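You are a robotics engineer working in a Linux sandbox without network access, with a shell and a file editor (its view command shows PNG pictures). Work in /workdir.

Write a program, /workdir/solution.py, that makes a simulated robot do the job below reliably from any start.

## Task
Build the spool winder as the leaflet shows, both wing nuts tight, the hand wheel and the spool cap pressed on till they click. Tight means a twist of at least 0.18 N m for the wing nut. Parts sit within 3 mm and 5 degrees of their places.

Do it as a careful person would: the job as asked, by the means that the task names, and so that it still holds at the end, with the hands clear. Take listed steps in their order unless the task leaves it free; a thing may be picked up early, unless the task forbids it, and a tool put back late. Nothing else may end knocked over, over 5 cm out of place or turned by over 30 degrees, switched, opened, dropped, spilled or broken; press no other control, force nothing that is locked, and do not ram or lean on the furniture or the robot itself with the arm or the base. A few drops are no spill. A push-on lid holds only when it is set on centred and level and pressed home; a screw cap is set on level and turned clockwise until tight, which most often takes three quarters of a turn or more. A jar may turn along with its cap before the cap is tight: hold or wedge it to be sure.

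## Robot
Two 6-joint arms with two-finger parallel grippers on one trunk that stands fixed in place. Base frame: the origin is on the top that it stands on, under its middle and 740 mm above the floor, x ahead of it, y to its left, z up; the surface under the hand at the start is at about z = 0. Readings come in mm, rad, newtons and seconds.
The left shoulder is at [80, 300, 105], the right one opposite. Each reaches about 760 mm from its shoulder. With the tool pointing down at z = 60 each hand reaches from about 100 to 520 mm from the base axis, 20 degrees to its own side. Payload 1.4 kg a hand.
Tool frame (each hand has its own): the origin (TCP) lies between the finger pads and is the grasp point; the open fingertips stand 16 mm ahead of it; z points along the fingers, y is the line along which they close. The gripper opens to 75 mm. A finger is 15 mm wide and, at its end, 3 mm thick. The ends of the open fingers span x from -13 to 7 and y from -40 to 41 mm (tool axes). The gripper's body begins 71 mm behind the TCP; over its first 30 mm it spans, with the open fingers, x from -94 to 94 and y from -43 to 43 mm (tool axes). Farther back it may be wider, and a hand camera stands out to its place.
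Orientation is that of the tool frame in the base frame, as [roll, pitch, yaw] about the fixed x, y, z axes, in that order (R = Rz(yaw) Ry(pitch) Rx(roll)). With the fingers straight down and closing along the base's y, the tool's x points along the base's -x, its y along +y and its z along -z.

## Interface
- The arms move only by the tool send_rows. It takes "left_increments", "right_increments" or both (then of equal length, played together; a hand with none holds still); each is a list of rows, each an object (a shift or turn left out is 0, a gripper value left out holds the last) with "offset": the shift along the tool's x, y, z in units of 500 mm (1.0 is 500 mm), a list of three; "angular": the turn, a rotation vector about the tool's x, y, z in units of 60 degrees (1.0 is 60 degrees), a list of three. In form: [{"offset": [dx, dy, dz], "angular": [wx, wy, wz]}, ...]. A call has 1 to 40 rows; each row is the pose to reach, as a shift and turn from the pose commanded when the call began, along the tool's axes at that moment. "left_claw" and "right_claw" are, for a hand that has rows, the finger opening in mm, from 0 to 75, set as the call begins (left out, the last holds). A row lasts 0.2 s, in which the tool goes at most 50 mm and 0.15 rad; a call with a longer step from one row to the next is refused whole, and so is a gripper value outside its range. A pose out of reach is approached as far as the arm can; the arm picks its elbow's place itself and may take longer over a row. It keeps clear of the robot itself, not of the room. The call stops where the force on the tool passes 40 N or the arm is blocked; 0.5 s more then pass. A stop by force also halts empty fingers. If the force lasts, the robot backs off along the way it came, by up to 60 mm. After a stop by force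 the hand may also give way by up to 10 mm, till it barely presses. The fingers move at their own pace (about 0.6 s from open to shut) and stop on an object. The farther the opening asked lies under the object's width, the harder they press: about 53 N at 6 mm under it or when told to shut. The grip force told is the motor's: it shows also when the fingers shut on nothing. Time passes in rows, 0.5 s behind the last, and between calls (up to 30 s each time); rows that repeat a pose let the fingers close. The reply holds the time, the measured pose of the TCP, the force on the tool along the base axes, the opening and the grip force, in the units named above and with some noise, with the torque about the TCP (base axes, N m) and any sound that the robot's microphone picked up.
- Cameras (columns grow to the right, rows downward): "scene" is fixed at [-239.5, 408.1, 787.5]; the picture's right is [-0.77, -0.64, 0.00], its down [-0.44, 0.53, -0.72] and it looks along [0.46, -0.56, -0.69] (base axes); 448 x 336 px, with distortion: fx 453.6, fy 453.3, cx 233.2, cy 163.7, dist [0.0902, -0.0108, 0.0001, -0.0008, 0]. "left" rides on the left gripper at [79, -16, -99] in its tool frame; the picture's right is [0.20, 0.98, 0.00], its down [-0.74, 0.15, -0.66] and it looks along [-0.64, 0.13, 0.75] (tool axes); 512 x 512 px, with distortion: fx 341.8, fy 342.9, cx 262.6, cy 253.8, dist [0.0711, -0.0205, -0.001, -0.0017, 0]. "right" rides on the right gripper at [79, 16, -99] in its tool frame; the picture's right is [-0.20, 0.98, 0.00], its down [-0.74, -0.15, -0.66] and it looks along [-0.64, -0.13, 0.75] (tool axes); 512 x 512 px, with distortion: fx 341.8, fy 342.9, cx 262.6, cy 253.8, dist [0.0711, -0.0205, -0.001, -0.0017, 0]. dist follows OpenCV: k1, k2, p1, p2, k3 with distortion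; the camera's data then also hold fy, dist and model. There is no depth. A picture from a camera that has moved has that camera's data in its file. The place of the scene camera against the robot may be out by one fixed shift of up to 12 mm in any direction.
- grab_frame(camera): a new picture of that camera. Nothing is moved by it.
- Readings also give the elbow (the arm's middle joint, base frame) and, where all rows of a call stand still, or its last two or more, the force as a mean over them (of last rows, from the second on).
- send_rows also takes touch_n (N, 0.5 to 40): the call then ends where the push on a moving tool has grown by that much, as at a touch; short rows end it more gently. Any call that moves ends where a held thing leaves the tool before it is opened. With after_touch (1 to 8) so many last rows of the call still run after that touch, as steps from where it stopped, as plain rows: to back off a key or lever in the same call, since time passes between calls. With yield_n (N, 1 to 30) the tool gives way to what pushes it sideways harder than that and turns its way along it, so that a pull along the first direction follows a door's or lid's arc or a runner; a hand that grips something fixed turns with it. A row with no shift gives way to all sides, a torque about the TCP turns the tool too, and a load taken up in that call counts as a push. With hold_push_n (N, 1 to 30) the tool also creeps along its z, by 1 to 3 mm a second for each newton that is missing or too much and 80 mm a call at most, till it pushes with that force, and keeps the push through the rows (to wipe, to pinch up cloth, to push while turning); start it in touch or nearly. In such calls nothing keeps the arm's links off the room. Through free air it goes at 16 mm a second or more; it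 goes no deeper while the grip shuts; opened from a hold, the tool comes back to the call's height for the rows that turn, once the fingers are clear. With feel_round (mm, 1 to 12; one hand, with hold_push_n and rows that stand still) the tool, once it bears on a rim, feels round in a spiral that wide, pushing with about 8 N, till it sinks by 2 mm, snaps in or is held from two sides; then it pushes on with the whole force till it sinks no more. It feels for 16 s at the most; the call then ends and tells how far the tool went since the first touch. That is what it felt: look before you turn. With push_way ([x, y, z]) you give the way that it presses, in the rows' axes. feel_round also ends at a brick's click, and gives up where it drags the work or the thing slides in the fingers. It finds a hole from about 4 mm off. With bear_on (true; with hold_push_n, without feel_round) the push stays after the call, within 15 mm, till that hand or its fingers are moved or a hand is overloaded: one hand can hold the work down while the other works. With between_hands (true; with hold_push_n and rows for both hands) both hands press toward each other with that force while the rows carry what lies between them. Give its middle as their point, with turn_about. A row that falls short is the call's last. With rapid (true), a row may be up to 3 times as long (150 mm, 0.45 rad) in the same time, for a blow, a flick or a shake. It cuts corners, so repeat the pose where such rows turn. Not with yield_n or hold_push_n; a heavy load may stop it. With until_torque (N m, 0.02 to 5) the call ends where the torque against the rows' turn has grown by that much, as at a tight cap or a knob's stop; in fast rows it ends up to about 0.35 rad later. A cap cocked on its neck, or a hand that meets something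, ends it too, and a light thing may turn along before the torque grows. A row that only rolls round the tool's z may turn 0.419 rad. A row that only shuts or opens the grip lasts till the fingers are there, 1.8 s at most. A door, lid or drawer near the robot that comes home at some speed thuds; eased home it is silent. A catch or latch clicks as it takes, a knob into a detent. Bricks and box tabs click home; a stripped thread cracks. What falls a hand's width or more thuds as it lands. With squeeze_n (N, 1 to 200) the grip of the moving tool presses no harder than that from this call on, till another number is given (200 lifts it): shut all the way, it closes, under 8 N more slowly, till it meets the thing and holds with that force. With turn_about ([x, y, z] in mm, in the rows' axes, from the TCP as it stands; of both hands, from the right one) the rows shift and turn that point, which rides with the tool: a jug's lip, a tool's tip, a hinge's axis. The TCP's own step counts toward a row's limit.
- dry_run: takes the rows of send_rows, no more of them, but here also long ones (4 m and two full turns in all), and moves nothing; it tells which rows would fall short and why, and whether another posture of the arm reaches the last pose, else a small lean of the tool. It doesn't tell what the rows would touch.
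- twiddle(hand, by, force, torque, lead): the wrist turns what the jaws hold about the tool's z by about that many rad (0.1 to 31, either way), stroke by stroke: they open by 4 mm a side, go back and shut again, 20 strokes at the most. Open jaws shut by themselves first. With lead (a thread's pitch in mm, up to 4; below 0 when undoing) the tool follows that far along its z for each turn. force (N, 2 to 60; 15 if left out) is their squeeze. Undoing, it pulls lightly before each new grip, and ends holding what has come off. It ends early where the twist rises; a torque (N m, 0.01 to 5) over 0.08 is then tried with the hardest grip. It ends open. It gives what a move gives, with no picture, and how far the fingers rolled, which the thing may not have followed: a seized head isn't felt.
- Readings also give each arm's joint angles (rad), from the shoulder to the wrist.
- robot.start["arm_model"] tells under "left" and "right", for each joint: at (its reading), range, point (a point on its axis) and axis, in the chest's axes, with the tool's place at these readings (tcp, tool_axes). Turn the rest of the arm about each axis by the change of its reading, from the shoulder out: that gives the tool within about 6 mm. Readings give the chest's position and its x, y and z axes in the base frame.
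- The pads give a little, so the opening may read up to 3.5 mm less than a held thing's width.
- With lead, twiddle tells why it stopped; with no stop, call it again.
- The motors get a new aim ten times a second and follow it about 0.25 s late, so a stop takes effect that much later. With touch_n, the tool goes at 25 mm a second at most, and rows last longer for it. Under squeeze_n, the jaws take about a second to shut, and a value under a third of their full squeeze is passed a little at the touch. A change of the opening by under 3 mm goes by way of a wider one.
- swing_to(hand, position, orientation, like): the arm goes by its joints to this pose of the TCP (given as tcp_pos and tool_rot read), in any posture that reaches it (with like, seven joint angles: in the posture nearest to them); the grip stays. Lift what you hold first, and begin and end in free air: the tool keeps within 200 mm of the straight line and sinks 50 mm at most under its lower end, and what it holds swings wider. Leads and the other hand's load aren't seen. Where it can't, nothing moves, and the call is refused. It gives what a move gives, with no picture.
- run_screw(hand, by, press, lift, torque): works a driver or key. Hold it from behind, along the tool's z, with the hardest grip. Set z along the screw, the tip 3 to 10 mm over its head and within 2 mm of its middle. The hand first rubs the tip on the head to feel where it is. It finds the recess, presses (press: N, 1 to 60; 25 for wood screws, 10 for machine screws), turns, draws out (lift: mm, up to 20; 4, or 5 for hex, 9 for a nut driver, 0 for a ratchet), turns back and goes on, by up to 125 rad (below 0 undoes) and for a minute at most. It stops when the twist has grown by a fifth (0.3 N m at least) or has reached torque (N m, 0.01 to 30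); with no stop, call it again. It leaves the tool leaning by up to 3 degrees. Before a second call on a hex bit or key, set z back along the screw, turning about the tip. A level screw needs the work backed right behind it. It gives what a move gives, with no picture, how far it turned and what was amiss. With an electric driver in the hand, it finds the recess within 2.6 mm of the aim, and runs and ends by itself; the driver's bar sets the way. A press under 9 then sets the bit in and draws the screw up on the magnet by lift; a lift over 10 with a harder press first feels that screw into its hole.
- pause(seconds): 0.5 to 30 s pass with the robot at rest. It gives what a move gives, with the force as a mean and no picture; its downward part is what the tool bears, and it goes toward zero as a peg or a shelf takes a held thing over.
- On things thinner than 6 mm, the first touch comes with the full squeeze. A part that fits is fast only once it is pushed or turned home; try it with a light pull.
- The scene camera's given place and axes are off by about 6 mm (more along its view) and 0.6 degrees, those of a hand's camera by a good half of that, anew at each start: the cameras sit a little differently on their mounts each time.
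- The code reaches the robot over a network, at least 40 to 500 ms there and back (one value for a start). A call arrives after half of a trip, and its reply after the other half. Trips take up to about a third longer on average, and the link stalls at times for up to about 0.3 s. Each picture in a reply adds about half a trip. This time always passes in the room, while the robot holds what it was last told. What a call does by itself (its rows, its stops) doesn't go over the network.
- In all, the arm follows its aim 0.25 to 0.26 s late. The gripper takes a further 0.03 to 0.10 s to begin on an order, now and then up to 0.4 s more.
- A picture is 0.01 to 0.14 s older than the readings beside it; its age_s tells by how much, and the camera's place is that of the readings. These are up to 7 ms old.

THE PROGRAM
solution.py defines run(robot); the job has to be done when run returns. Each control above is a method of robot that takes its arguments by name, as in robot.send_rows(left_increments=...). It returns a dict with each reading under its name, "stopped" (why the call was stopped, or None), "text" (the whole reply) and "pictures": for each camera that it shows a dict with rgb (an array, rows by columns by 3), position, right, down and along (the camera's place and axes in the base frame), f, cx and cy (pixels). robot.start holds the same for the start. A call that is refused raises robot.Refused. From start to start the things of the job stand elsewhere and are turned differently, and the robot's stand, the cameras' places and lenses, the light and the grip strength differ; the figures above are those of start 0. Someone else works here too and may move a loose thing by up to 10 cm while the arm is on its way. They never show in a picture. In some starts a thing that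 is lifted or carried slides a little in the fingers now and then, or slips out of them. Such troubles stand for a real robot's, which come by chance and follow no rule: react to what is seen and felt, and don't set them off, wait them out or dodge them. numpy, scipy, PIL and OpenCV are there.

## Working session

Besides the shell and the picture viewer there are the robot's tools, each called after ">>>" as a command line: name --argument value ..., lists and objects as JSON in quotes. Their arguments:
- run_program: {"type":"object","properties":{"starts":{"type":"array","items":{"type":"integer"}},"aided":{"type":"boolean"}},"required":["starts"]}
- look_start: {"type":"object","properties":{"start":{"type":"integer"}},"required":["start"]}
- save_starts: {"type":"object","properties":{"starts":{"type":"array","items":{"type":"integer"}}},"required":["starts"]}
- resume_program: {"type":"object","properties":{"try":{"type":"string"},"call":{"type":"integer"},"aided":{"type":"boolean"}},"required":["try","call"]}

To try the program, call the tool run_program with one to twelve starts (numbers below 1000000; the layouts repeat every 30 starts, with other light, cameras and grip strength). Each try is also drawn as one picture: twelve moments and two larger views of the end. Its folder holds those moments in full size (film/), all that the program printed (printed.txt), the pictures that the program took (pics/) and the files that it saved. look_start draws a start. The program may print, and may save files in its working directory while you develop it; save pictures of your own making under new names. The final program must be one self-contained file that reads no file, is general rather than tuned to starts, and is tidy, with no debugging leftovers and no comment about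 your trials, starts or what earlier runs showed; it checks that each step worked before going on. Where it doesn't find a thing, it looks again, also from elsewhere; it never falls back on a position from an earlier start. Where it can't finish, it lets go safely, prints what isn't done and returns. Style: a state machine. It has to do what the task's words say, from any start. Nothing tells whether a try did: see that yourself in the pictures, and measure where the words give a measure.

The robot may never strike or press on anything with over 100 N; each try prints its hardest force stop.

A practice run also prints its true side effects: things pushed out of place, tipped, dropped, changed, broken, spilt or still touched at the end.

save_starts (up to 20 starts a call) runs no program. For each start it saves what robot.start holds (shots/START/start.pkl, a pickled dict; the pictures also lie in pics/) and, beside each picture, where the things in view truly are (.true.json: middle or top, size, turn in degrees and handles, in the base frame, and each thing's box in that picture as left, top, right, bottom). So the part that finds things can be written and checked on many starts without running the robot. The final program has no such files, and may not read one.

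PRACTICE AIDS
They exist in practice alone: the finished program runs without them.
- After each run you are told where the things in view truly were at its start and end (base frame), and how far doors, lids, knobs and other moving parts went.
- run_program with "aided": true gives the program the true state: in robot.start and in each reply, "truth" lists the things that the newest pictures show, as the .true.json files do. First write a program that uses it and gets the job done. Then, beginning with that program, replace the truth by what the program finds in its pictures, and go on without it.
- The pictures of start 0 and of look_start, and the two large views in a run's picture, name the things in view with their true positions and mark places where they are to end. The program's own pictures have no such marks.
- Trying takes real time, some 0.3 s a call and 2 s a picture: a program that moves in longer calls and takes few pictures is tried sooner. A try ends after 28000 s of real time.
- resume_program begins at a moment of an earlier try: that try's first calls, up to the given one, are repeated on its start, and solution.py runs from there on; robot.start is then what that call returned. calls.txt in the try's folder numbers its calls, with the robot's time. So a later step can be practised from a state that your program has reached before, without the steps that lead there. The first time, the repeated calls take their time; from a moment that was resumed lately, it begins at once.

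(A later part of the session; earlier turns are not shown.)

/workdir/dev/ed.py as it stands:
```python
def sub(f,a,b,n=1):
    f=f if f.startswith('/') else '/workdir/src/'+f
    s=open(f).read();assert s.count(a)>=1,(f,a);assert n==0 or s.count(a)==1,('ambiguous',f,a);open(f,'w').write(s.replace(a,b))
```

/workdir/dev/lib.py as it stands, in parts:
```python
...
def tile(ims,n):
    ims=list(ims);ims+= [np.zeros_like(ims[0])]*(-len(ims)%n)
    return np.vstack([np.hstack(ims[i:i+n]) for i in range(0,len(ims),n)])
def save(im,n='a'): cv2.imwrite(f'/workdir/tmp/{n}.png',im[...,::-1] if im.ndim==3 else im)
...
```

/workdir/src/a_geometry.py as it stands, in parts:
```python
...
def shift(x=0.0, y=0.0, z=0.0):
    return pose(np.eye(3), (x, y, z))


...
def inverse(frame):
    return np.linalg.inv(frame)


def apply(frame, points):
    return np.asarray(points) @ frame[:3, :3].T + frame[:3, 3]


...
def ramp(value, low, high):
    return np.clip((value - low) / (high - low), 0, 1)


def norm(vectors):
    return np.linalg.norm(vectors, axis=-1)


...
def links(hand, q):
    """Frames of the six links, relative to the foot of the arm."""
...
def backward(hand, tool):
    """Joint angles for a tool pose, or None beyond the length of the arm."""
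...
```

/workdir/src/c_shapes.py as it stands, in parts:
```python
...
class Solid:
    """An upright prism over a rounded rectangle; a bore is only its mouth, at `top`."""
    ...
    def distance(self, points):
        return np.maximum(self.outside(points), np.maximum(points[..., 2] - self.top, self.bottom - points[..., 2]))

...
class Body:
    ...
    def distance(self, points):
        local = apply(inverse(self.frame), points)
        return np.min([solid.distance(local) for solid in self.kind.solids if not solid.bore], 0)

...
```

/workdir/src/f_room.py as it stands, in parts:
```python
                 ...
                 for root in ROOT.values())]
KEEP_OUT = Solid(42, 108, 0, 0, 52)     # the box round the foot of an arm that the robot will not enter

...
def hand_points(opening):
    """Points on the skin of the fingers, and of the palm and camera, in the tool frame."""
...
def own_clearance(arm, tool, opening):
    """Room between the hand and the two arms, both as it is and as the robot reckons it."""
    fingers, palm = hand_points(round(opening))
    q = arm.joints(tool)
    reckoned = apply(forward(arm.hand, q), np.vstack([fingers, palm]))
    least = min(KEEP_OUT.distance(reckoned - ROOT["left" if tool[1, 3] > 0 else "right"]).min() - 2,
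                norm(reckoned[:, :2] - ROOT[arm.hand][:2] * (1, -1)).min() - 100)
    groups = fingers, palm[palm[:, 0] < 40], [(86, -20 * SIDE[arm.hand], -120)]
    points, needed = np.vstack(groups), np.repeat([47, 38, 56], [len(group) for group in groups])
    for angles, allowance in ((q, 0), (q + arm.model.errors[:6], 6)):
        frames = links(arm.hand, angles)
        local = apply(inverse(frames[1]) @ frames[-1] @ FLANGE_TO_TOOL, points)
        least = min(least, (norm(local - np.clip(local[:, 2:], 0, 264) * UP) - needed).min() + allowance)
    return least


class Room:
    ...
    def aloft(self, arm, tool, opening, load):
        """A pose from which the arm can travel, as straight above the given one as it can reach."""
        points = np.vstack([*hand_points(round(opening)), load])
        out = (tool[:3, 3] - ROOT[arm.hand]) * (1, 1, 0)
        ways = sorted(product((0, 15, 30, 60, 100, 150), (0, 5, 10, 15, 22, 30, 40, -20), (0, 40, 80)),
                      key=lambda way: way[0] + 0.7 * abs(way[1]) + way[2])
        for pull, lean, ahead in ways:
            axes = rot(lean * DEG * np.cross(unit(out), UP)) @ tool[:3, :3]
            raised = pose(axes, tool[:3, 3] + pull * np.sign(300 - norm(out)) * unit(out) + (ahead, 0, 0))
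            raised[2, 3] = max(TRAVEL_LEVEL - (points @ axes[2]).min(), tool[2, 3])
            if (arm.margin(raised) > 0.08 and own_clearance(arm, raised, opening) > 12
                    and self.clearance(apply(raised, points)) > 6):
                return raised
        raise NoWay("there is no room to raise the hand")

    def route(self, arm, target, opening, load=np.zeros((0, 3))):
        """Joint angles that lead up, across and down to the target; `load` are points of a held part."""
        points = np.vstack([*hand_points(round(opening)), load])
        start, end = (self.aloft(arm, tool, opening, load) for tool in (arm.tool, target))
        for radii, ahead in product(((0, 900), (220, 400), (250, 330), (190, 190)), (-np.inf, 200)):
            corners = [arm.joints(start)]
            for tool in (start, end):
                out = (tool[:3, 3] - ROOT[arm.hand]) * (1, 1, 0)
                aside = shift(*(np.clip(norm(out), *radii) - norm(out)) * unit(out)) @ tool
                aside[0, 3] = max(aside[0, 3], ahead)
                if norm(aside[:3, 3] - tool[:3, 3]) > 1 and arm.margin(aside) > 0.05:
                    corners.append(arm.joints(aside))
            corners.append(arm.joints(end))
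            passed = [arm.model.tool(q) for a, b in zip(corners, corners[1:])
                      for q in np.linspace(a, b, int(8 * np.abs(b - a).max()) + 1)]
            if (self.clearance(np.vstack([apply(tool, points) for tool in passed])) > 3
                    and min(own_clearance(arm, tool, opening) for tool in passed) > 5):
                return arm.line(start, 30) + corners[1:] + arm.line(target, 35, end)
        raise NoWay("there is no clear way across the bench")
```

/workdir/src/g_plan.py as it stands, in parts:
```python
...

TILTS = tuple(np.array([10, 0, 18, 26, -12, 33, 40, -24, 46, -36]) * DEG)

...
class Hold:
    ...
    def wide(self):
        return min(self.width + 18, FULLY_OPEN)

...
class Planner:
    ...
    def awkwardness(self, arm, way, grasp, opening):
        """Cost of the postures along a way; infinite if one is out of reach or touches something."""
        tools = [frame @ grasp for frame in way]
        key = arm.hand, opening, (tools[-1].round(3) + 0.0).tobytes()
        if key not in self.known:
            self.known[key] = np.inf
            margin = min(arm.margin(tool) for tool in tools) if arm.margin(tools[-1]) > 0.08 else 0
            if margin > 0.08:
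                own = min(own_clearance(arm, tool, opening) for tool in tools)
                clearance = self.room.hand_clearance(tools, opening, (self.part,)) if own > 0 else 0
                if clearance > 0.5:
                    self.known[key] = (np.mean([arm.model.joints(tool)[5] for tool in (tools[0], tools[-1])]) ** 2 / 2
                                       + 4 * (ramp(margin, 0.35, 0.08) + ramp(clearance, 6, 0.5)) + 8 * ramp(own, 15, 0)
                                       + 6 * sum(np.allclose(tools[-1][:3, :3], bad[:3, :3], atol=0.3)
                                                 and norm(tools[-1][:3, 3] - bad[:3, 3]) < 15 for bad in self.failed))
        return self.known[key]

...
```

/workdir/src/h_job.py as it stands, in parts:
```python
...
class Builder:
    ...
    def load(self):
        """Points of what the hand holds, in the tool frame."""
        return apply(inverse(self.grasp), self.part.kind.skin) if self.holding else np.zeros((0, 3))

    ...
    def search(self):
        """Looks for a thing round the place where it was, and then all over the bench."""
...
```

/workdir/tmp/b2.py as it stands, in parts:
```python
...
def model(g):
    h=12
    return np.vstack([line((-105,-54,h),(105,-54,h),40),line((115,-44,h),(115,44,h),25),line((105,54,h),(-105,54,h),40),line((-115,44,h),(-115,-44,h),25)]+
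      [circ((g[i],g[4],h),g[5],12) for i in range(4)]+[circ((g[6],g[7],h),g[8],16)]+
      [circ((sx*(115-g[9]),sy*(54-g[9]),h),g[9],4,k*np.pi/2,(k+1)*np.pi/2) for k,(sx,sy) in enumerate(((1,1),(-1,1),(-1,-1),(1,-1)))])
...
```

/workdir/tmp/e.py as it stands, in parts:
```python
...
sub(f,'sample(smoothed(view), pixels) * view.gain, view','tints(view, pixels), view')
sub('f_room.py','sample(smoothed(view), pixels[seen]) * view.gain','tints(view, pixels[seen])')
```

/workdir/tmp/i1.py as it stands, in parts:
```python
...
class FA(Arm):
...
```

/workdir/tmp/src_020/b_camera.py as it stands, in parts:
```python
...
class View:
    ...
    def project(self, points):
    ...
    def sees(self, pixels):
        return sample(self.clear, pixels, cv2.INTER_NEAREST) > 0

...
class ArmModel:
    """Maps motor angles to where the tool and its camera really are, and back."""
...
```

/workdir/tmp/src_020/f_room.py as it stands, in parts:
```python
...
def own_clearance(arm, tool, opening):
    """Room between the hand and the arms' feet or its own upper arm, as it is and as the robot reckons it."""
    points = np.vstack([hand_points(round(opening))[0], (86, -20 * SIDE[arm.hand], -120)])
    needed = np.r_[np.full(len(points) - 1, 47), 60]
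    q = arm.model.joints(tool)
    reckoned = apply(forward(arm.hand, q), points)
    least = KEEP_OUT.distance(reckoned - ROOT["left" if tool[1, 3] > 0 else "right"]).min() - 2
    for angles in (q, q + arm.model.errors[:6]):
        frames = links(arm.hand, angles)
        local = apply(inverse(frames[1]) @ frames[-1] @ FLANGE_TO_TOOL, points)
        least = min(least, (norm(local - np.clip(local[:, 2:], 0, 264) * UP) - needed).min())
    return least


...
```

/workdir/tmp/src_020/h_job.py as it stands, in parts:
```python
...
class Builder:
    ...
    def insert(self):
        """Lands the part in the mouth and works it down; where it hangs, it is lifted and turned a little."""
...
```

```bash
cd /workdir && cat > tmp/k7.py <<'E'
import sys,re; sys.path.insert(0,'tmp')
from i1 import *
for v in range(5):
    D=pickle.load(open(f'runs/023_start{v}/dry.pkl','rb'))
    print('variant',v,D[0][0],D[0][1])
    tab={}
    for op,par,P,t in D:
        m=re.search(r'rows? (\d+)',t.split('fall short')[1]) if 'fall short' in t else None
        n=int(m.group(1))-1 if m else len(P)
        r=norm((P[n-1]@shift(z=16))[:2,3]-ROOT['right'][:2]) if n else 999
        tab[par[1],par[2]]='%3.0f%s'%(r,' ' if m else '*')
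    print('    ',*['%4d'%y for y in range(-135,136,15)])
    for tilt in (-42,-34,-26,-18,-8,5,25,45): print('%4d'%tilt,*[tab.get((tilt,y),'  - ') for y in range(-135,136,15)])
E
python3 tmp/k7.py; cat tmp/i1.py; cat tmp/k6.py
```

```text
variant 0 36 (-45, -42, -135, 4, 0)
     -135 -120 -105  -90  -75  -60  -45  -30  -15    0   15   30   45   60   75   90  105  120  135
 -42 200  180  150  140  120  108   93   87   78   69   75   78   84   90   96   93   90  102  123 
 -34 230  180  150  140  120  108   99   87   81   84   90   93   99   99   96   87   93  108  130 
 -26 230  180  150  130  117  111  102   93   87  102  108  111  111  102   90   93   99  114  140 
 -18 200  180  150  130  117  111  105   96   99  120  130  130  120   99   90   99  102  120  165 
  -8 180  180  150  130  114  108  108  102  117  150  150  150  123   93  102  102  111  130  165 
   5 999  140  140  123  114  108  111  111  150  180  180  165  130  108  108  108  114  130  999 
  25   -    -    -  111  114  130  130  130  180  230  230  180  123  120  130  130    -    -    - 
  45   -    -    -    -    -  123* 140  140  165  230  999  999  200  165    -    -    -    -    - 
variant 1 0 (-45, -42, -135, 13, 0)
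     -135 -120 -105  -90  -75  -60  -45  -30  -15    0   15   30   45   60   75   90  105  120  135
 -42 230  180  140  111   99   87   78   69   63   69   72   75   81   90   93   93   87  105  130 
 -34 230  180  140  111   96   87   78   72   75   84   90   90   96   96   93   84   96  111  140 
 -26 200  180  140  105   93   87   81   75   87   99  105  105  108   99   87   90   99  117  150 
 -18 200  165  130  105   93   87   81   75   96  117  123  123  117   99   87   96  102  123  165 
  -8 150  140  120  108  102   90   81   81  114  140  150  140  120   90   96   99  108  130  165 
   5 999  120  108  111  111  108   99   90  140  180  180  165  130  105  105  105  111  130  999 
  25   -    -    -  105  114  130  130  120  200  230  230  180  123  120  111  105    -    -    - 
  45   -    -    -    -    -  130  140  140  180  230  999  999  230  140    -    -    -    -    - 
variant 2 36 (-45, -42, -135, 4, 15)
     -135 -120 -105  -90  -75  -60  -45  -30  -15    0   15   30   45   60   75   90  105  120  135
 -42 180  150  130  111  102   90   84   75   69   60   75   90  102  120  130  130  120  130  230 
 -34 200  165  130  111   99   93   84   78   72   72   93  108  123  130  130  117  111  150  200 
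 -26 200  165  130  111   99   93   87   81   75   87  111  130  140  140  123  108  117  150  200 
 -18 200  165  130  111   99   93   90   84   81  102  140  150  150  140  117  114  130  165  180 
  -8 150  140  130  111   99   93   90   87   84  123  165  165  165  140  114  123  140  165  999 
   5 123  120  117  108   99   93   90   90  102  165  200  200  180  140  130  130  140  999    - 
  25   -    -    -   93   93   99  108  111  108  200  230  230  200  140  140  150    -    -    - 
  45   -    -    -    -    -  130* 111  130  130  180  230  999  999  200  165    -    -    -    - 
variant 3 36 (-45, -42, -135, 4, -15)
     -135 -120 -105  -90  -75  -60  -45  -30  -15    0   15   30   45   60   75   90  105  120  135
 -42 230  200  180  165  140  123  108   96   84   72   69   66   66   69   69   66   66   81   93 
 -34 230  200  180  165  150  130  111   99   90   87   81   78   75   72   66   63   78   87   99 
 -26 999  200  180  165  150  130  117  102  108  105   96   90   81   72   66   75   84   90  105 
 -18 999  200  180  165  140  140  123  111  130  130  114  102   84   66   75   81   84   96  114 
  -8 999  200  180  150  140  140  130  130  150  150  140  111   75   81   84   84   90   99  123 
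   5   -  999  165  150  140  140  140  165  180  180  165  111   90   93   90   90   93  105  130 
  25   -    -    -  140  140  140  150  180  230  230  200  108  108  111  111  108    -    -    - 
  45   -    -    -    -  150* 150  165  180  230  999  999  230  150  140    -    -    -    -    - 
variant 4 36 (-14, -42, -135, 4, 0)
     -135 -120 -105  -90  -75  -60  -45  -30  -15    0   15   30   45   60   75   90  105  120  135
 -42 180  150  123  102   87   75   60   57   63   69   75   78   84   93   96   93   93  123  150 
 -34 180  150  123  102   87   72   63   63   75   84   90   93   99   99   96   87   96  123  150 
 -26 180  165  123  102   84   72   63   72   87  102  111  111  111  102   90   93   99  123  150 
 -18 165  165  123  102   93   78   63   75   99  120  130  130  120   99   93   99  102  120  150 
  -8 150  140  120  108  102   93   81   87  117  150  150  150  123   93  102  105  111  130  165 
   5 999  130  114  111  114  111  102  111  150  180  180  165  130  108  108  108  114  130  999 
  25   -    -    -  108  117  123  123  120  180  230  230  180  123  120  111  111    -    -    - 
  45   -    -    -    -    -  123* 140  165  180  230  230  230  200  130    -    -    -    -    - 
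import sys; sys.path.insert(0,'dev')
from lib import *
import harness
class FA(Arm):
    def __init__(s,h,m): s.hand=h;s.model=m;s.q=m.joints(around(h,*PARKED))
def say(m): return f'{m.arm.hand[0]}{np.degrees(np.arcsin(-m.grasp[2,0])):.0f}/{m.cost:.1f}'
def trav(room,m):
    a=m.arm
    try:
        T=shift(z=42)@m.part.frame@m.grasp;room.route(a,T,m.hold.wide);a.q=a.joints(shift(z=-26)@T);room.route(a,m.way[0]@m.grasp,m.hold.width,apply(inverse(m.grasp),m.part.kind.skin));a.q=a.joints(m.way[0]@m.grasp);room.route(a,around(a.hand,*PARKED),m.hold.loose);return ''
    except Setback as e: return f'[{e}]'
def plan(room,M,thr=4):
    B=room.bodies;arms=[FA(h,M[h]) for h in M];base=next(b for b in B if b.kind is BASE);O=''
    for s in LEAFLET:
        ways=[[base.frame@f for f in s.way(w)] for w in s.turns or np.random.rand()*1.57+np.array((0,1.57,3.14,4.71))];P=[Planner(room,arms,b) for b in B if b.kind is s.kind];o=f' {s.kind.name.split()[-1][:3]}:'
        if not P: O+=o+'MISSING';continue
        m=cheapest(p.direct(p.part.frame,ways) for p in P)
        if not m.arm:
            m=cheapest(p.detour(ways) for p in P)
            if m.arm: o+='F'+say(m)+trav(room,m)+f'{m.way[-1][:2,3]}>';m.part.frame=m.way[-1];m=Planner(room,arms,m.part).direct(m.part.frame,ways)
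        if m.arm: o+=say(m)+trav(room,m)
        else: o+=f'NONE{P[0].part.place[:2].round()}'
        p=m.part or P[0].part;B.remove(p);c=m.cost
        if s.kind is NUT: w=Planner(room,sorted(arms,key=lambda a:a is not m.arm),p).winding(base.frame@s.frame(0));o+='W'+(say(w) if w.arm else 'NONE');c=max(c,w.cost-2)
        if c>thr or '[' in o: O+=o
        base.kind=joined(base.kind,s.kind,s.frame(0))
    return O
def draw(room):
    im=cv2.applyColorMap((np.sqrt(room.heights/270)*255).astype('u1'),cv2.COLORMAP_TURBO)[...,::-1].copy();im[room.open_bench]=(70,60,40)
    for b in room.bodies+ROBOT_PARTS: cv2.polylines(im,[((apply(b.frame,b.kind.solids[0].outline()[0])[:,:2]-BENCH_AREA[0])/CELL)[:,::-1].astype('i4')],True,(255,255,255))
    return im[::-1,::-1]
if __name__=='__main__':
  ims=[]
  for st in map(int,sys.argv[1:]):
    V,M,T=load(st)
    B=[Body(harness.KINDS[n],f) for n,f in pickle.load(open(f'tmp/B{st}.pkl','rb'))];B+=axles_in(next(b for b in B if b.kind is HOLDER),V)
    room=Room(V,B);t2=time.process_time()
    pickle.dump(room,open(f'tmp/R{st}.pkl','wb'));ims.append(draw(room));o=plan(room,M)
    print(st,'%.0fs'%(time.process_time()-t2),o,flush=True)
  save(tile(ims,3),'a'+sys.argv[1])
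import sys; sys.path.insert(0,'tmp')
from k2 import *
import lib
S=(0,1,2,3,4,5,6,7,8,9,10,11,12,13,14,16,18,19,20,21,22,23,26,28)
if not os.path.exists('tmp/MM.pkl'): pickle.dump([load(s)[1] for s in S],open('tmp/MM.pkl','wb'))
MM=pickle.load(open('tmp/MM.pkl','rb'))
def setup2(st,i):
    room=pickle.load(open(f'tmp/R{st}.pkl','rb'))
    for x in room.bodies: x.kind=harness.fixkind(x.kind)
    base=next(b for b in room.bodies if b.kind is BASE)
    if st==20: room.bodies.append(Body(PILLAR,upright(154,314)));room.account_for(room.bodies[-1])
    for s in LEAFLET[:i]:
        room.bodies.remove(max((b for b in room.bodies if b.kind is s.kind),key=lambda b:min(norm(b.place-R) for R in ROOT.values())));base.kind=joined(base.kind,s.kind,s.frame(0))
    s=LEAFLET[i];return room,base,s,next(b for b in room.bodies if b.kind is s.kind)
if __name__=='__main__':
  for st,i in [(4,16),(6,16),(10,16),(20,16),(20,9),(28,9),(23,17),(22,6),(0,15),(22,15),(26,13),(9,3),(11,17),(21,18)][int(sys.argv[1])::2]:
    room,base,s,p=setup2(st,i);h=HOLDS[s.kind];R=[];hand='left' if p.place[1]>0 else 'right'
    for M in MM:
        a=FA(hand,M[hand]);C=[(t,w,terms(room,a,[f@h.tool(w,t) for f in lowered_to(p.frame)[::2]],h.wide,p)) for t in TILTS for w in ANY_TURN]
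        C=[(t,w,c+(0,0,0,0,0,4,0,0,5)) for t,w,c in C if c is not None]
        R.append(max(C,key=lambda c:c[-1].min()) if C else (0,0,np.array([-99.])))
    R.sort(key=lambda c:c[-1].min());print(st,s.kind.name,p.place[:2].round(),np.array([c[-1].min() for c in R]).round()[[0,1,2,4,6,12,23]],'worst',round(R[0][0]/DEG),round(R[0][1]/DEG),R[0][2].round(),flush=True)
```

```bash
cd /workdir && cat tmp/k2.py && cat dev/ed.py && python3 - <<'E'
import sys; sys.path.insert(0,'dev')
from ed import sub
sub('g_plan.py','[10, 0, 18, 26, -12, 33, 40, -24, 46, -36]','[10, 0, 18, 26, -12, 33, 40, -24, 46, -36, -46]')
E
(timeout 500 python3 tmp/k6.py 0 > tmp/o0.txt 2>&1 &  timeout 500 python3 tmp/k6.py 1 > tmp/o1.txt 2>&1; wait); cat tmp/o0.txt tmp/o1.txt
```

```text
import sys; sys.path.insert(0,'tmp')
from i1 import *
def terms(room,arm,tools,op,part):
    m=min(arm.margin(t) for t in tools)
    if m<0.03: return None
    fingers,palm=hand_points(round(op));R=[]
    for tool in tools:
        q=arm.joints(tool);F=forward(arm.hand,q)
        def up(P):
            o=[]
            for an in (q,q+arm.model.errors[:6]):
                fr=links(arm.hand,an);l=apply(inverse(fr[1])@fr[-1]@FLANGE_TO_TOOL,P);o.append(norm(l-np.clip(l[:,2:],0,264)*UP).min())
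            return min(o)
        root=ROOT['left' if tool[1,3]>0 else 'right']
        R.append([KEEP_OUT.distance(apply(F,fingers)-root).min()-2,KEEP_OUT.distance(apply(F,palm)-root).min()-2,up(fingers)-47,up(palm[palm[:,0]<40])-38,up(np.array([(86,-20*SIDE[arm.hand],-120)]))-60,norm(apply(F,np.vstack([fingers,palm]))[:,:2]-ROOT[arm.hand][:2]*(1,-1)).min()-100,room.clearance(apply(tool,fingers),(part,)),room.clearance(apply(tool,palm),(part,))-5])
    return np.r_[(m-.08)*100,np.min(R,0)]
def show(tag,C):
    C=sorted([c for c in C if c[-1] is not None],key=lambda c:-c[-1].min());print(tag)
    for c in C[:3]: print('   ',c[0].hand,round(c[1]/DEG),round(c[2]/DEG),c[-1].round())
def setup(st,i):
    V,M,T=load(st);room=pickle.load(open(f'tmp/R{st}.pkl','rb'))
    for x in room.bodies: x.kind=harness.fixkind(x.kind)
    base=next(b for b in room.bodies if b.kind is BASE)
    for s in LEAFLET[:i]:
        room.bodies.remove(next(b for b in room.bodies if b.kind is s.kind));base.kind=joined(base.kind,s.kind,s.frame(0))
    return room,base,[FA(h,M[h]) for h in M],LEAFLET[i]
if __name__=='__main__':
  print('joint box-f box-p up-f up-p up-cam other room-f room-p')
  for st,i in ((4,16),(6,16),(7,11),(7,12),(13,18),(19,11),(19,12)):
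    room,base,arms,s=setup(st,i);p=next(b for b in room.bodies if b.kind is s.kind);h=HOLDS[s.kind]
    print('==',st,s.kind.name,p.place,'seat',(base.frame@s.frame(0))[:3,3])
    if s.kind is not NUT: show('pick',[(a,t,w,terms(room,a,[f@h.tool(w,t) for f in lowered_to(p.frame)],h.wide,p)) for a in arms for t in TILTS for w in h.turns])
    if st>6: show('seat',[(a,t,w,terms(room,a,[base.frame@f@h.tool(0,t) for f in s.way(w)],h.loose,p)) for a in arms for t in TILTS for w in s.turns])
def sub(f,a,b,n=1):
    f=f if f.startswith('/') else '/workdir/src/'+f
    s=open(f).read();assert s.count(a)>=1,(f,a);assert n==0 or s.count(a)==1,('ambiguous',f,a);open(f,'w').write(s.replace(a,b))
4 spool cap [ 623. -523.] [-41. -41. -41. -41. -41. -41. -17.] worst 46 15 [ 48. 459. 376. 300. 206. 256. 814. -41. -22.]
10 spool cap [ 137. -318.] [-1. -0.  2.  2.  2.  6. 10.] worst -46 -30 [ 15.   0.  29.  11.  32.  -1. 490.   2.   7.]
20 pillar [154. 314.] [ 7.  9. 10. 10. 11. 13. 15.] worst -46 75 [ 16.   7.  11.  11.  18.  21. 513.  28.  26.]
23 guide post [ 152. -276.] [ 5.  7.  7. 10. 11. 12. 14.] worst -36 0 [  9.  33.  62.  12.  39.   5. 441.  24.   9.]
0 spool [ 170. -282.] [12. 15. 15. 17. 17. 19. 21.] worst -36 -15 [ 12.  43.  71.  24.  47.  19. 448.  13.  20.]
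26 collar [ 530. -644.] [23. 23. 23. 23. 27. 29. 29.] worst 33 -45 [ 28. 431. 330. 283. 239. 199. 794.  50.  23.]
11 guide post [  62. -428.] [-3. -3.  2.  2.  6.  9. 17.] worst -12 -90 [ 14.  -3.  54.  47.  53.   8. 541.  19.  50.]
6 spool cap [ 122. -361.] [-9. -8. -7. -4. -3. -2.  3.] worst -46 -15 [ 16.  -9.  30.  11.  30.  -9. 523.  -4.   9.]
20 spool cap [ 134. -351.] [-3.  0.  1.  4.  4.  5.  8.] worst -46 -30 [ 14.  -3.  26.  20.  43.  -1. 522.  14.  50.]
28 pillar [162. 280.] [ 7.  8.  8.  8.  8.  8. 14.] worst -12 15 [ 25.  42.  42.  32.  28.   7. 423.  13.  15.]
22 large idler [ 162. -331.] [ 6.  6.  6.  8.  8. 13. 14.] worst -24 -60 [ 26.   9.  26.  13.  17.  15. 476.   6.  31.]
22 spool [ 571. -611.] [4. 4. 4. 4. 4. 4. 4.] worst 46 0 [ 60. 433. 351. 306. 210. 259. 839.   4.  13.]
9 axle [ 154. -320.] [5. 5. 5. 5. 5. 5. 5.] worst -36 -180 [ 13.  19.  31.   5.  25.  15. 486.   5.  23.]
21 guide roller [ 160. -258.] [15. 19. 19. 21. 21. 21. 25.] worst -24 -15 [ 27.  38.  42.  15.  18.  25. 404.  21.  31.]
```

```bash
cd /workdir && cat > tmp/k8.py <<'E'
import sys,re; sys.path.insert(0,'tmp')
from i1 import *
a=FA('right',ArmModel('right'))
def terms(tool,op):
    fingers,palm=hand_points(op);q=backward('right',tool);fr=links('right',q)
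    def up(P):
        l=apply(inverse(fr[1])@fr[-1]@FLANGE_TO_TOOL,P);return norm(l-np.clip(l[:,2:],0,264)*UP).min()
    return [KEEP_OUT.distance(apply(tool,fingers)-ROOT['right']).min(),KEEP_OUT.distance(apply(tool,palm)-ROOT['right']).min(),up(fingers)-47,up(np.array([(86,20,-120)]))-56,up(palm[(palm[:,0]<40)])-38]
if __name__=='__main__':
  for v in (0,):
    D=pickle.load(open(f'runs/023_start{v}/dry.pkl','rb'))
    for op,par,P,t in D:
        m=re.search(r'rows? (\d+)',t.split('fall short')[1]) if 'fall short' in t else None
        n=int(m.group(1))-1 if m else len(P)
        if par[1] in(-42,-26,-8) and -76<par[2]<91 and n: print(par[1:3],round(norm((P[n-1]@shift(z=16))[:2,3]-ROOT['right'][:2])),np.array(terms(P[n-1],op)).round(),t[t.find('fall short'):][:170].replace('\n',' ') if par[2] in (0,-45) else '')
E
python3 tmp/k8.py
```

```text
(-42, -75) 120 [-5. 14. 46. 61. 45.] 
(-42, -60) 108 [-6. 16. 52. 48. 49.] 
(-42, -45) 93 [-9. 19. 52. 32. 50.] fall short: row 19, 20, 21, 22, 23, 24, 25, 26, 27, 28, 29, 30, 31, 32 (row 19: the arm would meet the robot's body; short by 7.0 mm and 0.0 rad; no clear posture reaches
(-42, -30) 87 [-6. 21. 56. 23. 57.] 
(-42, -15) 78 [-7. 23. 55. 12. 57.] 
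(-42, 0) 69 [-9. 24. 52.  1. 51.] fall short: row 26, 27, 28, 29, 30, 31 (row 26: the arm would meet the robot's body; short by 6.0 mm and 0.0 rad; no clear posture reaches the last pose from here; it doe
(-42, 15) 75 [-4. 33. 53. -0. 54.] 
(-42, 30) 78 [ 3. 39. 50. -3. 50.] 
(-42, 45) 84 [13. 56. 46. -2. 44.] 
(-42, 60) 90 [12. 48. 39. -0. 35.] 
(-42, 75) 96 [11. 38. 29.  3. 26.] 
(-42, 90) 93 [ 5. 28. 13.  1. 10.] 
(-26, -75) 117 [-7. 15. 27. 66. 27.] 
(-26, -60) 111 [-3. 22. 35. 51. 31.] 
(-26, -45) 102 [-3. 22. 41. 34. 34.] fall short: row 16, 17, 18, 19, 20, 21, 22, 23, 24, 25, 26, 27, 28, 29, 30, 31, 32 (row 16: the arm would meet the robot's body; short by 5.0 mm and 0.0 rad; no clear pos
(-26, -30) 93 [-5. 22. 46. 17. 39.] 
(-26, -15) 87 [-2. 25. 48.  2. 42.] 
(-26, 0) 102 [11. 35. 66.  4. 59.] fall short: row 16, 17, 18, 19, 20, 21, 22, 23, 24, 25, 26, 27, 28, 29, 30, 31, 32 (row 16: the arm would meet the robot's body; short by 5.0 mm and 0.0 rad; no clear pos
(-26, 15) 108 [19. 42. 67.  2. 62.] 
(-26, 30) 111 [25. 43. 60.  3. 54.] 
(-26, 45) 111 [31. 51. 48.  6. 42.] 
(-26, 60) 102 [19. 42. 27.  5. 23.] 
(-26, 75) 90 [ 6. 35.  6.  4.  2.] 
(-26, 90) 93 [ 5. 28. -2. 16.  0.] 
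(-8, -75) 114 [-7. 29.  9. 76. 14.] 
(-8, -60) 108 [-7. 30. 12. 55.  8.] 
(-8, -45) 108 [ 1. 31. 23. 37. 14.] fall short: row 14, 15, 16, 17, 18, 19, 20, 21, 22, 23, 24, 25, 26, 27, 28, 29, 30, 31, 32 (row 14: the arm would meet the robot's body; short by 4.0 mm and 0.0 rad; no c
(-8, -30) 102 [-2. 33. 30. 14. 19.] 
(-8, -15) 117 [12. 36. 54.  4. 42.] 
(-8, 0) 150 [45. 42. 91. 13. 79.] fall short: row 6, 7, 8, 9, 10, 11, 12, 13, 14, 15, 16, 17, 18, 19, 20, 21, 22, 23, 24, 25, 26, 27, 28, 29, 30, 31, 32 (row 6: the arm would meet the robot's body; short 
(-8, 15) 150 [50. 42. 85.  8. 74.] 
(-8, 30) 150 [55. 48. 73. 13. 63.] 
(-8, 45) 123 [39. 42. 36.  7. 28.] 
(-8, 60) 93 [12. 38. -1.  7. -6.] 
(-8, 75) 102 [13. 36. -1. 31.  4.] 
(-8, 90) 102 [ 7. 33. -3. 50.  6.] 
```

```bash
cd /workdir && python3 - <<'E'
import sys; sys.path.insert(0,'dev')
from ed import sub
sub('g_plan.py','[10, 0, 18, 26, -12, 33, 40, -24, 46, -36, -46]','[10, 0, 18, 26, -10, 33, -17, 40, -24, 46, -30, -36, -42]')
sub('f_room.py','KEEP_OUT = Solid(42, 108, 0, 0, 52)     # the box','KEEP_OUT = Solid(34, 100, 0, 0, 44)     # the box')
sub('f_room.py','''"right"]).min() - 2,
                norm(reckoned[:, :2] - ROOT[arm.hand][:2] * (1, -1)).min() - 100)''','''"right"]).min(),
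                norm(reckoned[:, :2] - ROOT[arm.hand][:2] * (1, -1)).min() - 94)''')
sub('f_room.py','[47, 38, 56]','[41, 32, 50]')
sub('f_room.py','for angles, allowance in ((q, 0), (q + arm.model.errors[:6], 6)):','for angles in (q, q + arm.model.errors[:6]):')
sub('f_room.py',' - needed).min() + allowance)',' - needed).min())')
sub('f_room.py','own_clearance(arm, raised, opening) > 12','own_clearance(arm, raised, opening) > 17')
sub('f_room.py','for tool in passed) > 5)','for tool in passed) > 11)')
sub('g_plan.py','''+ 4 * (ramp(margin, 0.35, 0.08) + ramp(clearance, 6, 0.5)) + 8 * ramp(own, 15, 0)
''','''+ 4 * (ramp(margin, 0.35, 0.08) + ramp(clearance, 6, 0.5))
                                       + 24 * ramp(own, 20, 0) ** 2
''')
sub('g_plan.py','self.width + 18','self.width + 14')
E
sed -n 1,140p src/c_shapes.py; timeout 550 python3 tmp/i1.py 4 6 7 10 11 20
```

```text
# ---------------------------------------------------------------- the parts


@dataclass(frozen=True)
class Solid:
    """An upright prism over a rounded rectangle; a bore is only its mouth, at `top`."""
    half_x: float
    half_y: float
    corner: float
    bottom: float
    top: float
    x: float = 0.0
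    y: float = 0.0
    chamfer: float = 0.0
    colour: str = ""
    bore: bool = False
    crisp: bool = True

    def outside(self, points):
        """Distance of points from the outline, seen from above; negative inside."""
        gap = np.abs(points[..., :2] - (self.x, self.y)) - (self.half_x - self.corner, self.half_y - self.corner)
        dx, dy = gap[..., 0], gap[..., 1]
        return np.hypot(np.maximum(dx, 0), np.maximum(dy, 0)) + np.minimum(np.maximum(dx, dy), 0) - self.corner

    def distance(self, points):
        return np.maximum(self.outside(points), np.maximum(points[..., 2] - self.top, self.bottom - points[..., 2]))

    @lru_cache(maxsize=None)
    def outline(self):
        """Points round the outline at z = 0, and their outward normals."""
        points, normals = [], []
        inner = np.array([self.half_x - self.corner, self.half_y - self.corner, 0])
        count = int(np.clip(1.3 * self.corner, 5, 16)) if self.corner > 1.5 else 0
        corners = [inner * signs for signs in ((1, 1, 0), (-1, 1, 0), (-1, -1, 0), (1, -1, 0), (1, 1, 0))]
        for quarter in range(4):
            for i in range(count):
                normals.append(rz((quarter + (i + 0.5) / count) * np.pi / 2)[:, 0])
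                points.append(corners[quarter] + self.corner * normals[-1])
            side = corners[quarter + 1] - corners[quarter]
            steps = int(2.5 * np.sqrt(norm(side)))
            for i in range(steps):
                normals.append(rz((quarter + 1) * np.pi / 2)[:, 0])
                points.append(corners[quarter] + self.corner * normals[-1] + side * (i + 0.5) / steps)
        return np.array(points) + (self.x, self.y, 0), np.array(normals)


def disc(radius, bottom, top, **more):
    return Solid(radius, radius, radius, bottom, top, **more)


def bore(radius, level, x=0.0, y=0.0):
    return disc(radius, level, level, x=x, y=y, bore=True)


@dataclass(frozen=True, eq=False)
class Kind:
    name: str
    colour: str
    solids: tuple
    period: float = 0.0     # turn after which it looks the same; 0 if it is round
    teeth: int = 0

    @cached_property
    def height(self):
        return max(solid.top for solid in self.solids)

    @cached_property
    def radius(self):
        return max(norm(solid.outline()[0]).max() for solid in self.solids)

    @cached_property
    def skin(self):
        """Points round the lower and upper rims of its solids."""
        return np.vstack([solid.outline()[0][::3] + level * UP
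                          for solid in self.solids if not solid.bore for level in (solid.bottom, solid.top)])


PLATE, ROW = 14.0, 18.0
AXLE_X, STUD_X, POST_Y = (-56.0, -16.0, 18.0, 52.0), (-100.0, 100.0), -38.0
HOLDER_X, SPARE_HOLE_X = (-31.0, 1.0, 33.0, 65.0), -65.0

BASE = Kind("base", "slate", (
    Solid(114.8, 53.8, 6, 0, PLATE), bore(5.05, PLATE, 0, POST_Y), *(bore(4.05, PLATE, x, ROW) for x in AXLE_X),
    *(disc(2.8, PLATE, 44.8, x=x, y=ROW, chamfer=0.9, colour="steel") for x in STUD_X)), period=2 * np.pi)
HOLDER = Kind("axle holder", "white", (
    Solid(82.9, 15.9, 4, 0, 14), bore(5.45, 14, SPARE_HOLE_X), *(bore(4.5, 14, x) for x in HOLDER_X)), period=np.pi)
AXLE = Kind("axle", "steel", (disc(3.95, 0, 34, chamfer=1),))
CRANK = Kind("crank gear", "red", (
    disc(27.5, 0, 10, crisp=False), disc(6.9, 10, 25), Solid(4.6, 4.6, 0, 25, 36, chamfer=0.4)),
    period=np.pi / 2, teeth=26)
SMALL_IDLER = Kind("small idler", "yellow", (
    disc(15.5, 0, 10, crisp=False), disc(8.1, 10.2, 14.7, chamfer=0.4), bore(4.3, 14.7), bore(4.3, 0)), teeth=14)
LARGE_IDLER = Kind("large idler", "green", (
    disc(21.5, 0, 10, crisp=False), disc(8.1, 10.2, 14.7, chamfer=0.4), bore(4.3, 14.7), bore(4.3, 0)), teeth=20)
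SPINDLE = Kind("spindle gear", "blue", (
    disc(15.5, 0, 10, crisp=False), disc(6.9, 10, 58.8, chamfer=1), disc(4, 58.8, 66.7, chamfer=1)), teeth=14)
PILLAR = Kind("pillar", "white", (disc(8, 0, 15.5, chamfer=0.4), bore(3.3, 15.5)))
BRIDGE = Kind("bridge", "white", (
    Solid(110.7, 12.85, 4, 0, 7.9), *(bore(3.35, 7.9, x) for x in STUD_X),
    *(bore(r, 7.9, x) for r, x in zip((7.6, 4.6, 4.6, 7.6), AXLE_X)),
    Solid(3, 9, 0, 7, 7.91, x=-79, colour="red", crisp=False)), period=2 * np.pi)
NUT = Kind("wing nut", "steel", (
    disc(6.9, 0, 7, chamfer=1.3), bore(3.35, 7), bore(3.35, 0),
    *(Solid(half, 1.6, 0, low, high, x=side * x, crisp=False) for side in (-1, 1)
      for half, low, high, x in ((2, 3, 7, 9), (3, 7, 11, 10.6), (2.4, 11, 15.5, 12.9)))), period=np.pi)
COLLAR = Kind("collar", "orange", (disc(18, 0, 7.5, chamfer=0.4), bore(7.55, 7.5)))
WHEEL = Kind("hand wheel", "dark", (
    disc(28.1, 11.5, 18.8, chamfer=0.6), disc(12, 0, 11.5, crisp=False),
    disc(6.25, 18.8, 41, x=19, chamfer=1, colour="red"),
    *(bore(5.5, 18.8, 18 * np.cos(a), 18 * np.sin(a)) for a in np.arange(1, 6) * np.pi / 3)), period=2 * np.pi)
SPOOL = Kind("spool", "purple", (
    disc(28.9, 24.2, 25.8, chamfer=0.3), disc(28.9, 0, 1.6), disc(15, 1.6, 24.2, crisp=False), bore(7.6, 25.8)))
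CAP = Kind("spool cap", "blue", (disc(12.8, 0, 13, chamfer=1.1), bore(4.3, 0)))
POST = Kind("guide post", "green", (
    disc(7.9, 9.8, 47, chamfer=0.4), disc(4.7, 0, 9.8), disc(2.95, 47, 64, chamfer=0.8, colour="steel")))
ROLLER = Kind("guide roller", "yellow", (disc(11, 0, 13.5, chamfer=0.4), bore(3.3, 13.5)))


@dataclass(frozen=True)
class Fall:
    """How a part may lie after a fall, and its width at the level where the fingers then take it.

    `rests` gives, for each lean in degrees, a lean at which it can be let go to come to rest more upright.
    """
    rests: dict
    width: float
    level: float
    roll: float = 0.0


FALLS = {AXLE: Fall({90: 0}, 8, 21), CRANK: Fall({131: 50}, 55, 5), SPINDLE: Fall({100: 15}, 14, 27),
         SMALL_IDLER: Fall({90: 20, 180: 92}, 31, 5), LARGE_IDLER: Fall({90: 20, 180: 91}, 43, 5),
         PILLAR: Fall({90: 12}, 16, 8), NUT: Fall({90: 8, 123: 33}, 30, 13, np.pi / 2), COLLAR: Fall({90: 20}, 36, 4),
         WHEEL: Fall({152: 58}, 56, 15, np.pi), SPOOL: Fall({90: 20}, 58, 22), CAP: Fall({90: 15, 180: 93}, 26, 7),
         POST: Fall({90: 0}, 16, 30), ROLLER: Fall({90: 15}, 22, 7)}


def leans_of(kind):
    """The leans, in degrees, at which a thing can rest on the bench."""
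    return (0, *FALLS[kind].rests) if kind in FALLS else (0,)
4 19s  idl:r-0/4.4 cap:NONE[ 623. -523.]
6 19s  cap:NONE[ 122. -361.]
7 26s  bri:r-17/10.0 nut:Fl10/16.4[250.   0.]>r-0/8.0WNONE
10 23s  nut:Fl18/2.3[450.   0.]>r18/0.7Wr-0/2.9 cap:r-24/15.1
11 20s  pos:r-0/4.1
20 24s  pil:MISSING nut:Fl-17/4.7[200.  50.]>r10/0.0Wr10/4.0 cap:r-17/12.3
```

View /workdir/tmp/a4.png

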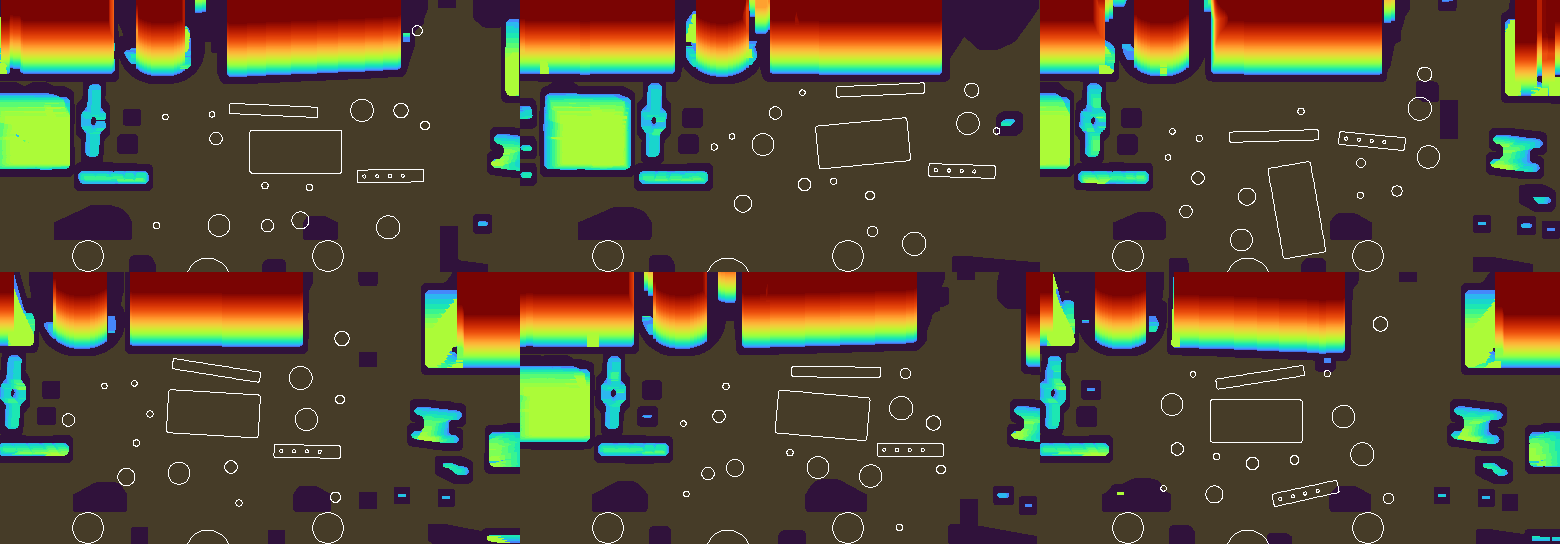

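```bash
cd /workdir && cat dev/lib.py && cat > tmp/k9.py <<'E'
import sys; sys.path.insert(0,'tmp')
from i1 import *
V,M,T=load(4)
for t in T:
    if abs(t['centre'][0]-620)<150 and t['centre'][1]<-100: print(t)
ims=[]
for v in V:
    p=v.project(np.array([[623,-510,10.]]))
    if v.sees(p)[0]:
        x,y=p[0].astype(int);im=np.pad(v.rgb,((90,90),(90,90),(0,0)))[y:y+180,x:x+180];ims.append(cv2.resize(im,None,fx=3,fy=3,interpolation=cv2.INTER_CUBIC))
save(tile(ims[:6],3))
E
python3 tmp/k9.py
```

```text
import os,glob,pickle,time,sys
os.environ.setdefault('OPENBLAS_NUM_THREADS','1')
for _f in sorted(glob.glob('/workdir/src/*.py')): exec(compile(open(_f).read(),_f,'exec'))
np.set_printoptions(precision=2,suppress=True,linewidth=190)
def pics(d): return [l for l in pickle.load(open(f'/workdir/runs/{d}/log.pkl','rb')) if l['kind']=='pic']
def toview(l): return View(l['pic'],l['hand'],read_joints(l['r'],l['hand']),l['r'][l['hand']+'_gripper_width'])
def tile(ims,n):
    ims=list(ims);ims+= [np.zeros_like(ims[0])]*(-len(ims)%n)
    return np.vstack([np.hstack(ims[i:i+n]) for i in range(0,len(ims),n)])
def save(im,n='a'): cv2.imwrite(f'/workdir/tmp/{n}.png',im[...,::-1] if im.ndim==3 else im)
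def truth(L):
    th={}
    for l in L:
        for t in l.get('truth') or []: th[(t['name'],tuple(t.get('centre',t.get('top'))))]=t
    return list(th.values())
def crop(v,centre,r,n=256,pts=(),text=None,flip=False):
    c=v.project(np.array(centre,float)) if len(centre)==3 else np.array(centre,float);k=n/2/r
    im=cv2.warpAffine(np.clip(v.colours()*230,0,255).astype('u1'),np.array([[1/k,0,c[0]-r],[0,1/k,c[1]-r]]),(n,n),flags=cv2.INTER_CUBIC|cv2.WARP_INVERSE_MAP)
    for P,col in zip(pts,[(0,255,0),(255,0,255),(0,255,255),(255,0,0)]):
        for u in (P-c+r)*k:
            if np.abs(u).max()<3000: cv2.circle(im,tuple(np.round(u*8).astype(int)),6,col,-1,cv2.LINE_AA,3)
    if flip: im=np.ascontiguousarray(im[::-1,::-1])
    if text: cv2.putText(im,text,(2,12),0,.42,(0,0,0),3,cv2.LINE_AA);cv2.putText(im,text,(2,12),0,.42,(255,255,255),1,cv2.LINE_AA)
    return im
def load(st): return pickle.load(open(f'/workdir/tmp/S{st}.pkl','rb'))
TN={'winder base':BASE,'axle holder':HOLDER,'steel axle':AXLE,'crank gear':CRANK,'small idler gear':SMALL_IDLER,'large idler gear':LARGE_IDLER,'spindle gear':SPINDLE,'winder pillar':PILLAR,'winder bridge':BRIDGE,'wing nut':NUT,'spool collar':COLLAR,'hand wheel':WHEEL,'empty sample spool':SPOOL,'spool cap':CAP,'guide post':POST,'guide roller':ROLLER}
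def tbodies(T,A=np.eye(4)): return [Body(TN[t['name']],A@upright(*t['centre'][:2],t['foot_top_z'][0],t['yaw']*DEG)) for t in T if t['name'] in TN]
def overlay(v,b,n=256,others=(),text=None,r=None,more=()):
    pts=[]
    for bb in (b,*more):
        P,_=bb.edges(v.eye);pts.append(v.project(P[visible(v,P,bb,[o for o in others if o is not bb])]))
    c=apply(b.frame,b.kind.height/2*UP)
    return crop(v,c,r or max(b.kind.radius,b.kind.height/2.4)*1.35*342/norm(v.eye-c),n,pts,text)
def kept(run):
    o=[]
    for f in sorted(glob.glob(f'/workdir/runs/{run}/k/*.pkl')):
        v,tag,step,B,n,*tr=pickle.load(open(f,'rb'));v.truth=tr[0] if tr else [];v.rgb=cv2.imdecode(v.rgb,-1);v.clear=cv2.imdecode(v.clear,-1)
        for b in B: b.kind=next((k for k in TN.values() if k.name==b.kind.name and k is not BASE),b.kind)
        o.append((v,tag,step,B,n))
    return o
def trace(*a): pass
def keep(*a): pass
def keep_survey(*a): pass
def surveyed(run):
    V,M=pickle.load(open(f'/workdir/runs/{run}/survey.pkl','rb'))
    for v in V: v.rgb=cv2.imdecode(v.rgb,-1);v.clear=cv2.imdecode(v.clear,-1)
    return V,M
{'name': 'spool cap', 'centre': [623.0, -521.0, 7.0], 'size': [26.0, 26.0, 13.0], 'yaw': 26.0, 'tilt': 0, 'foot_top_z': [0.0, 13.0]}
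```

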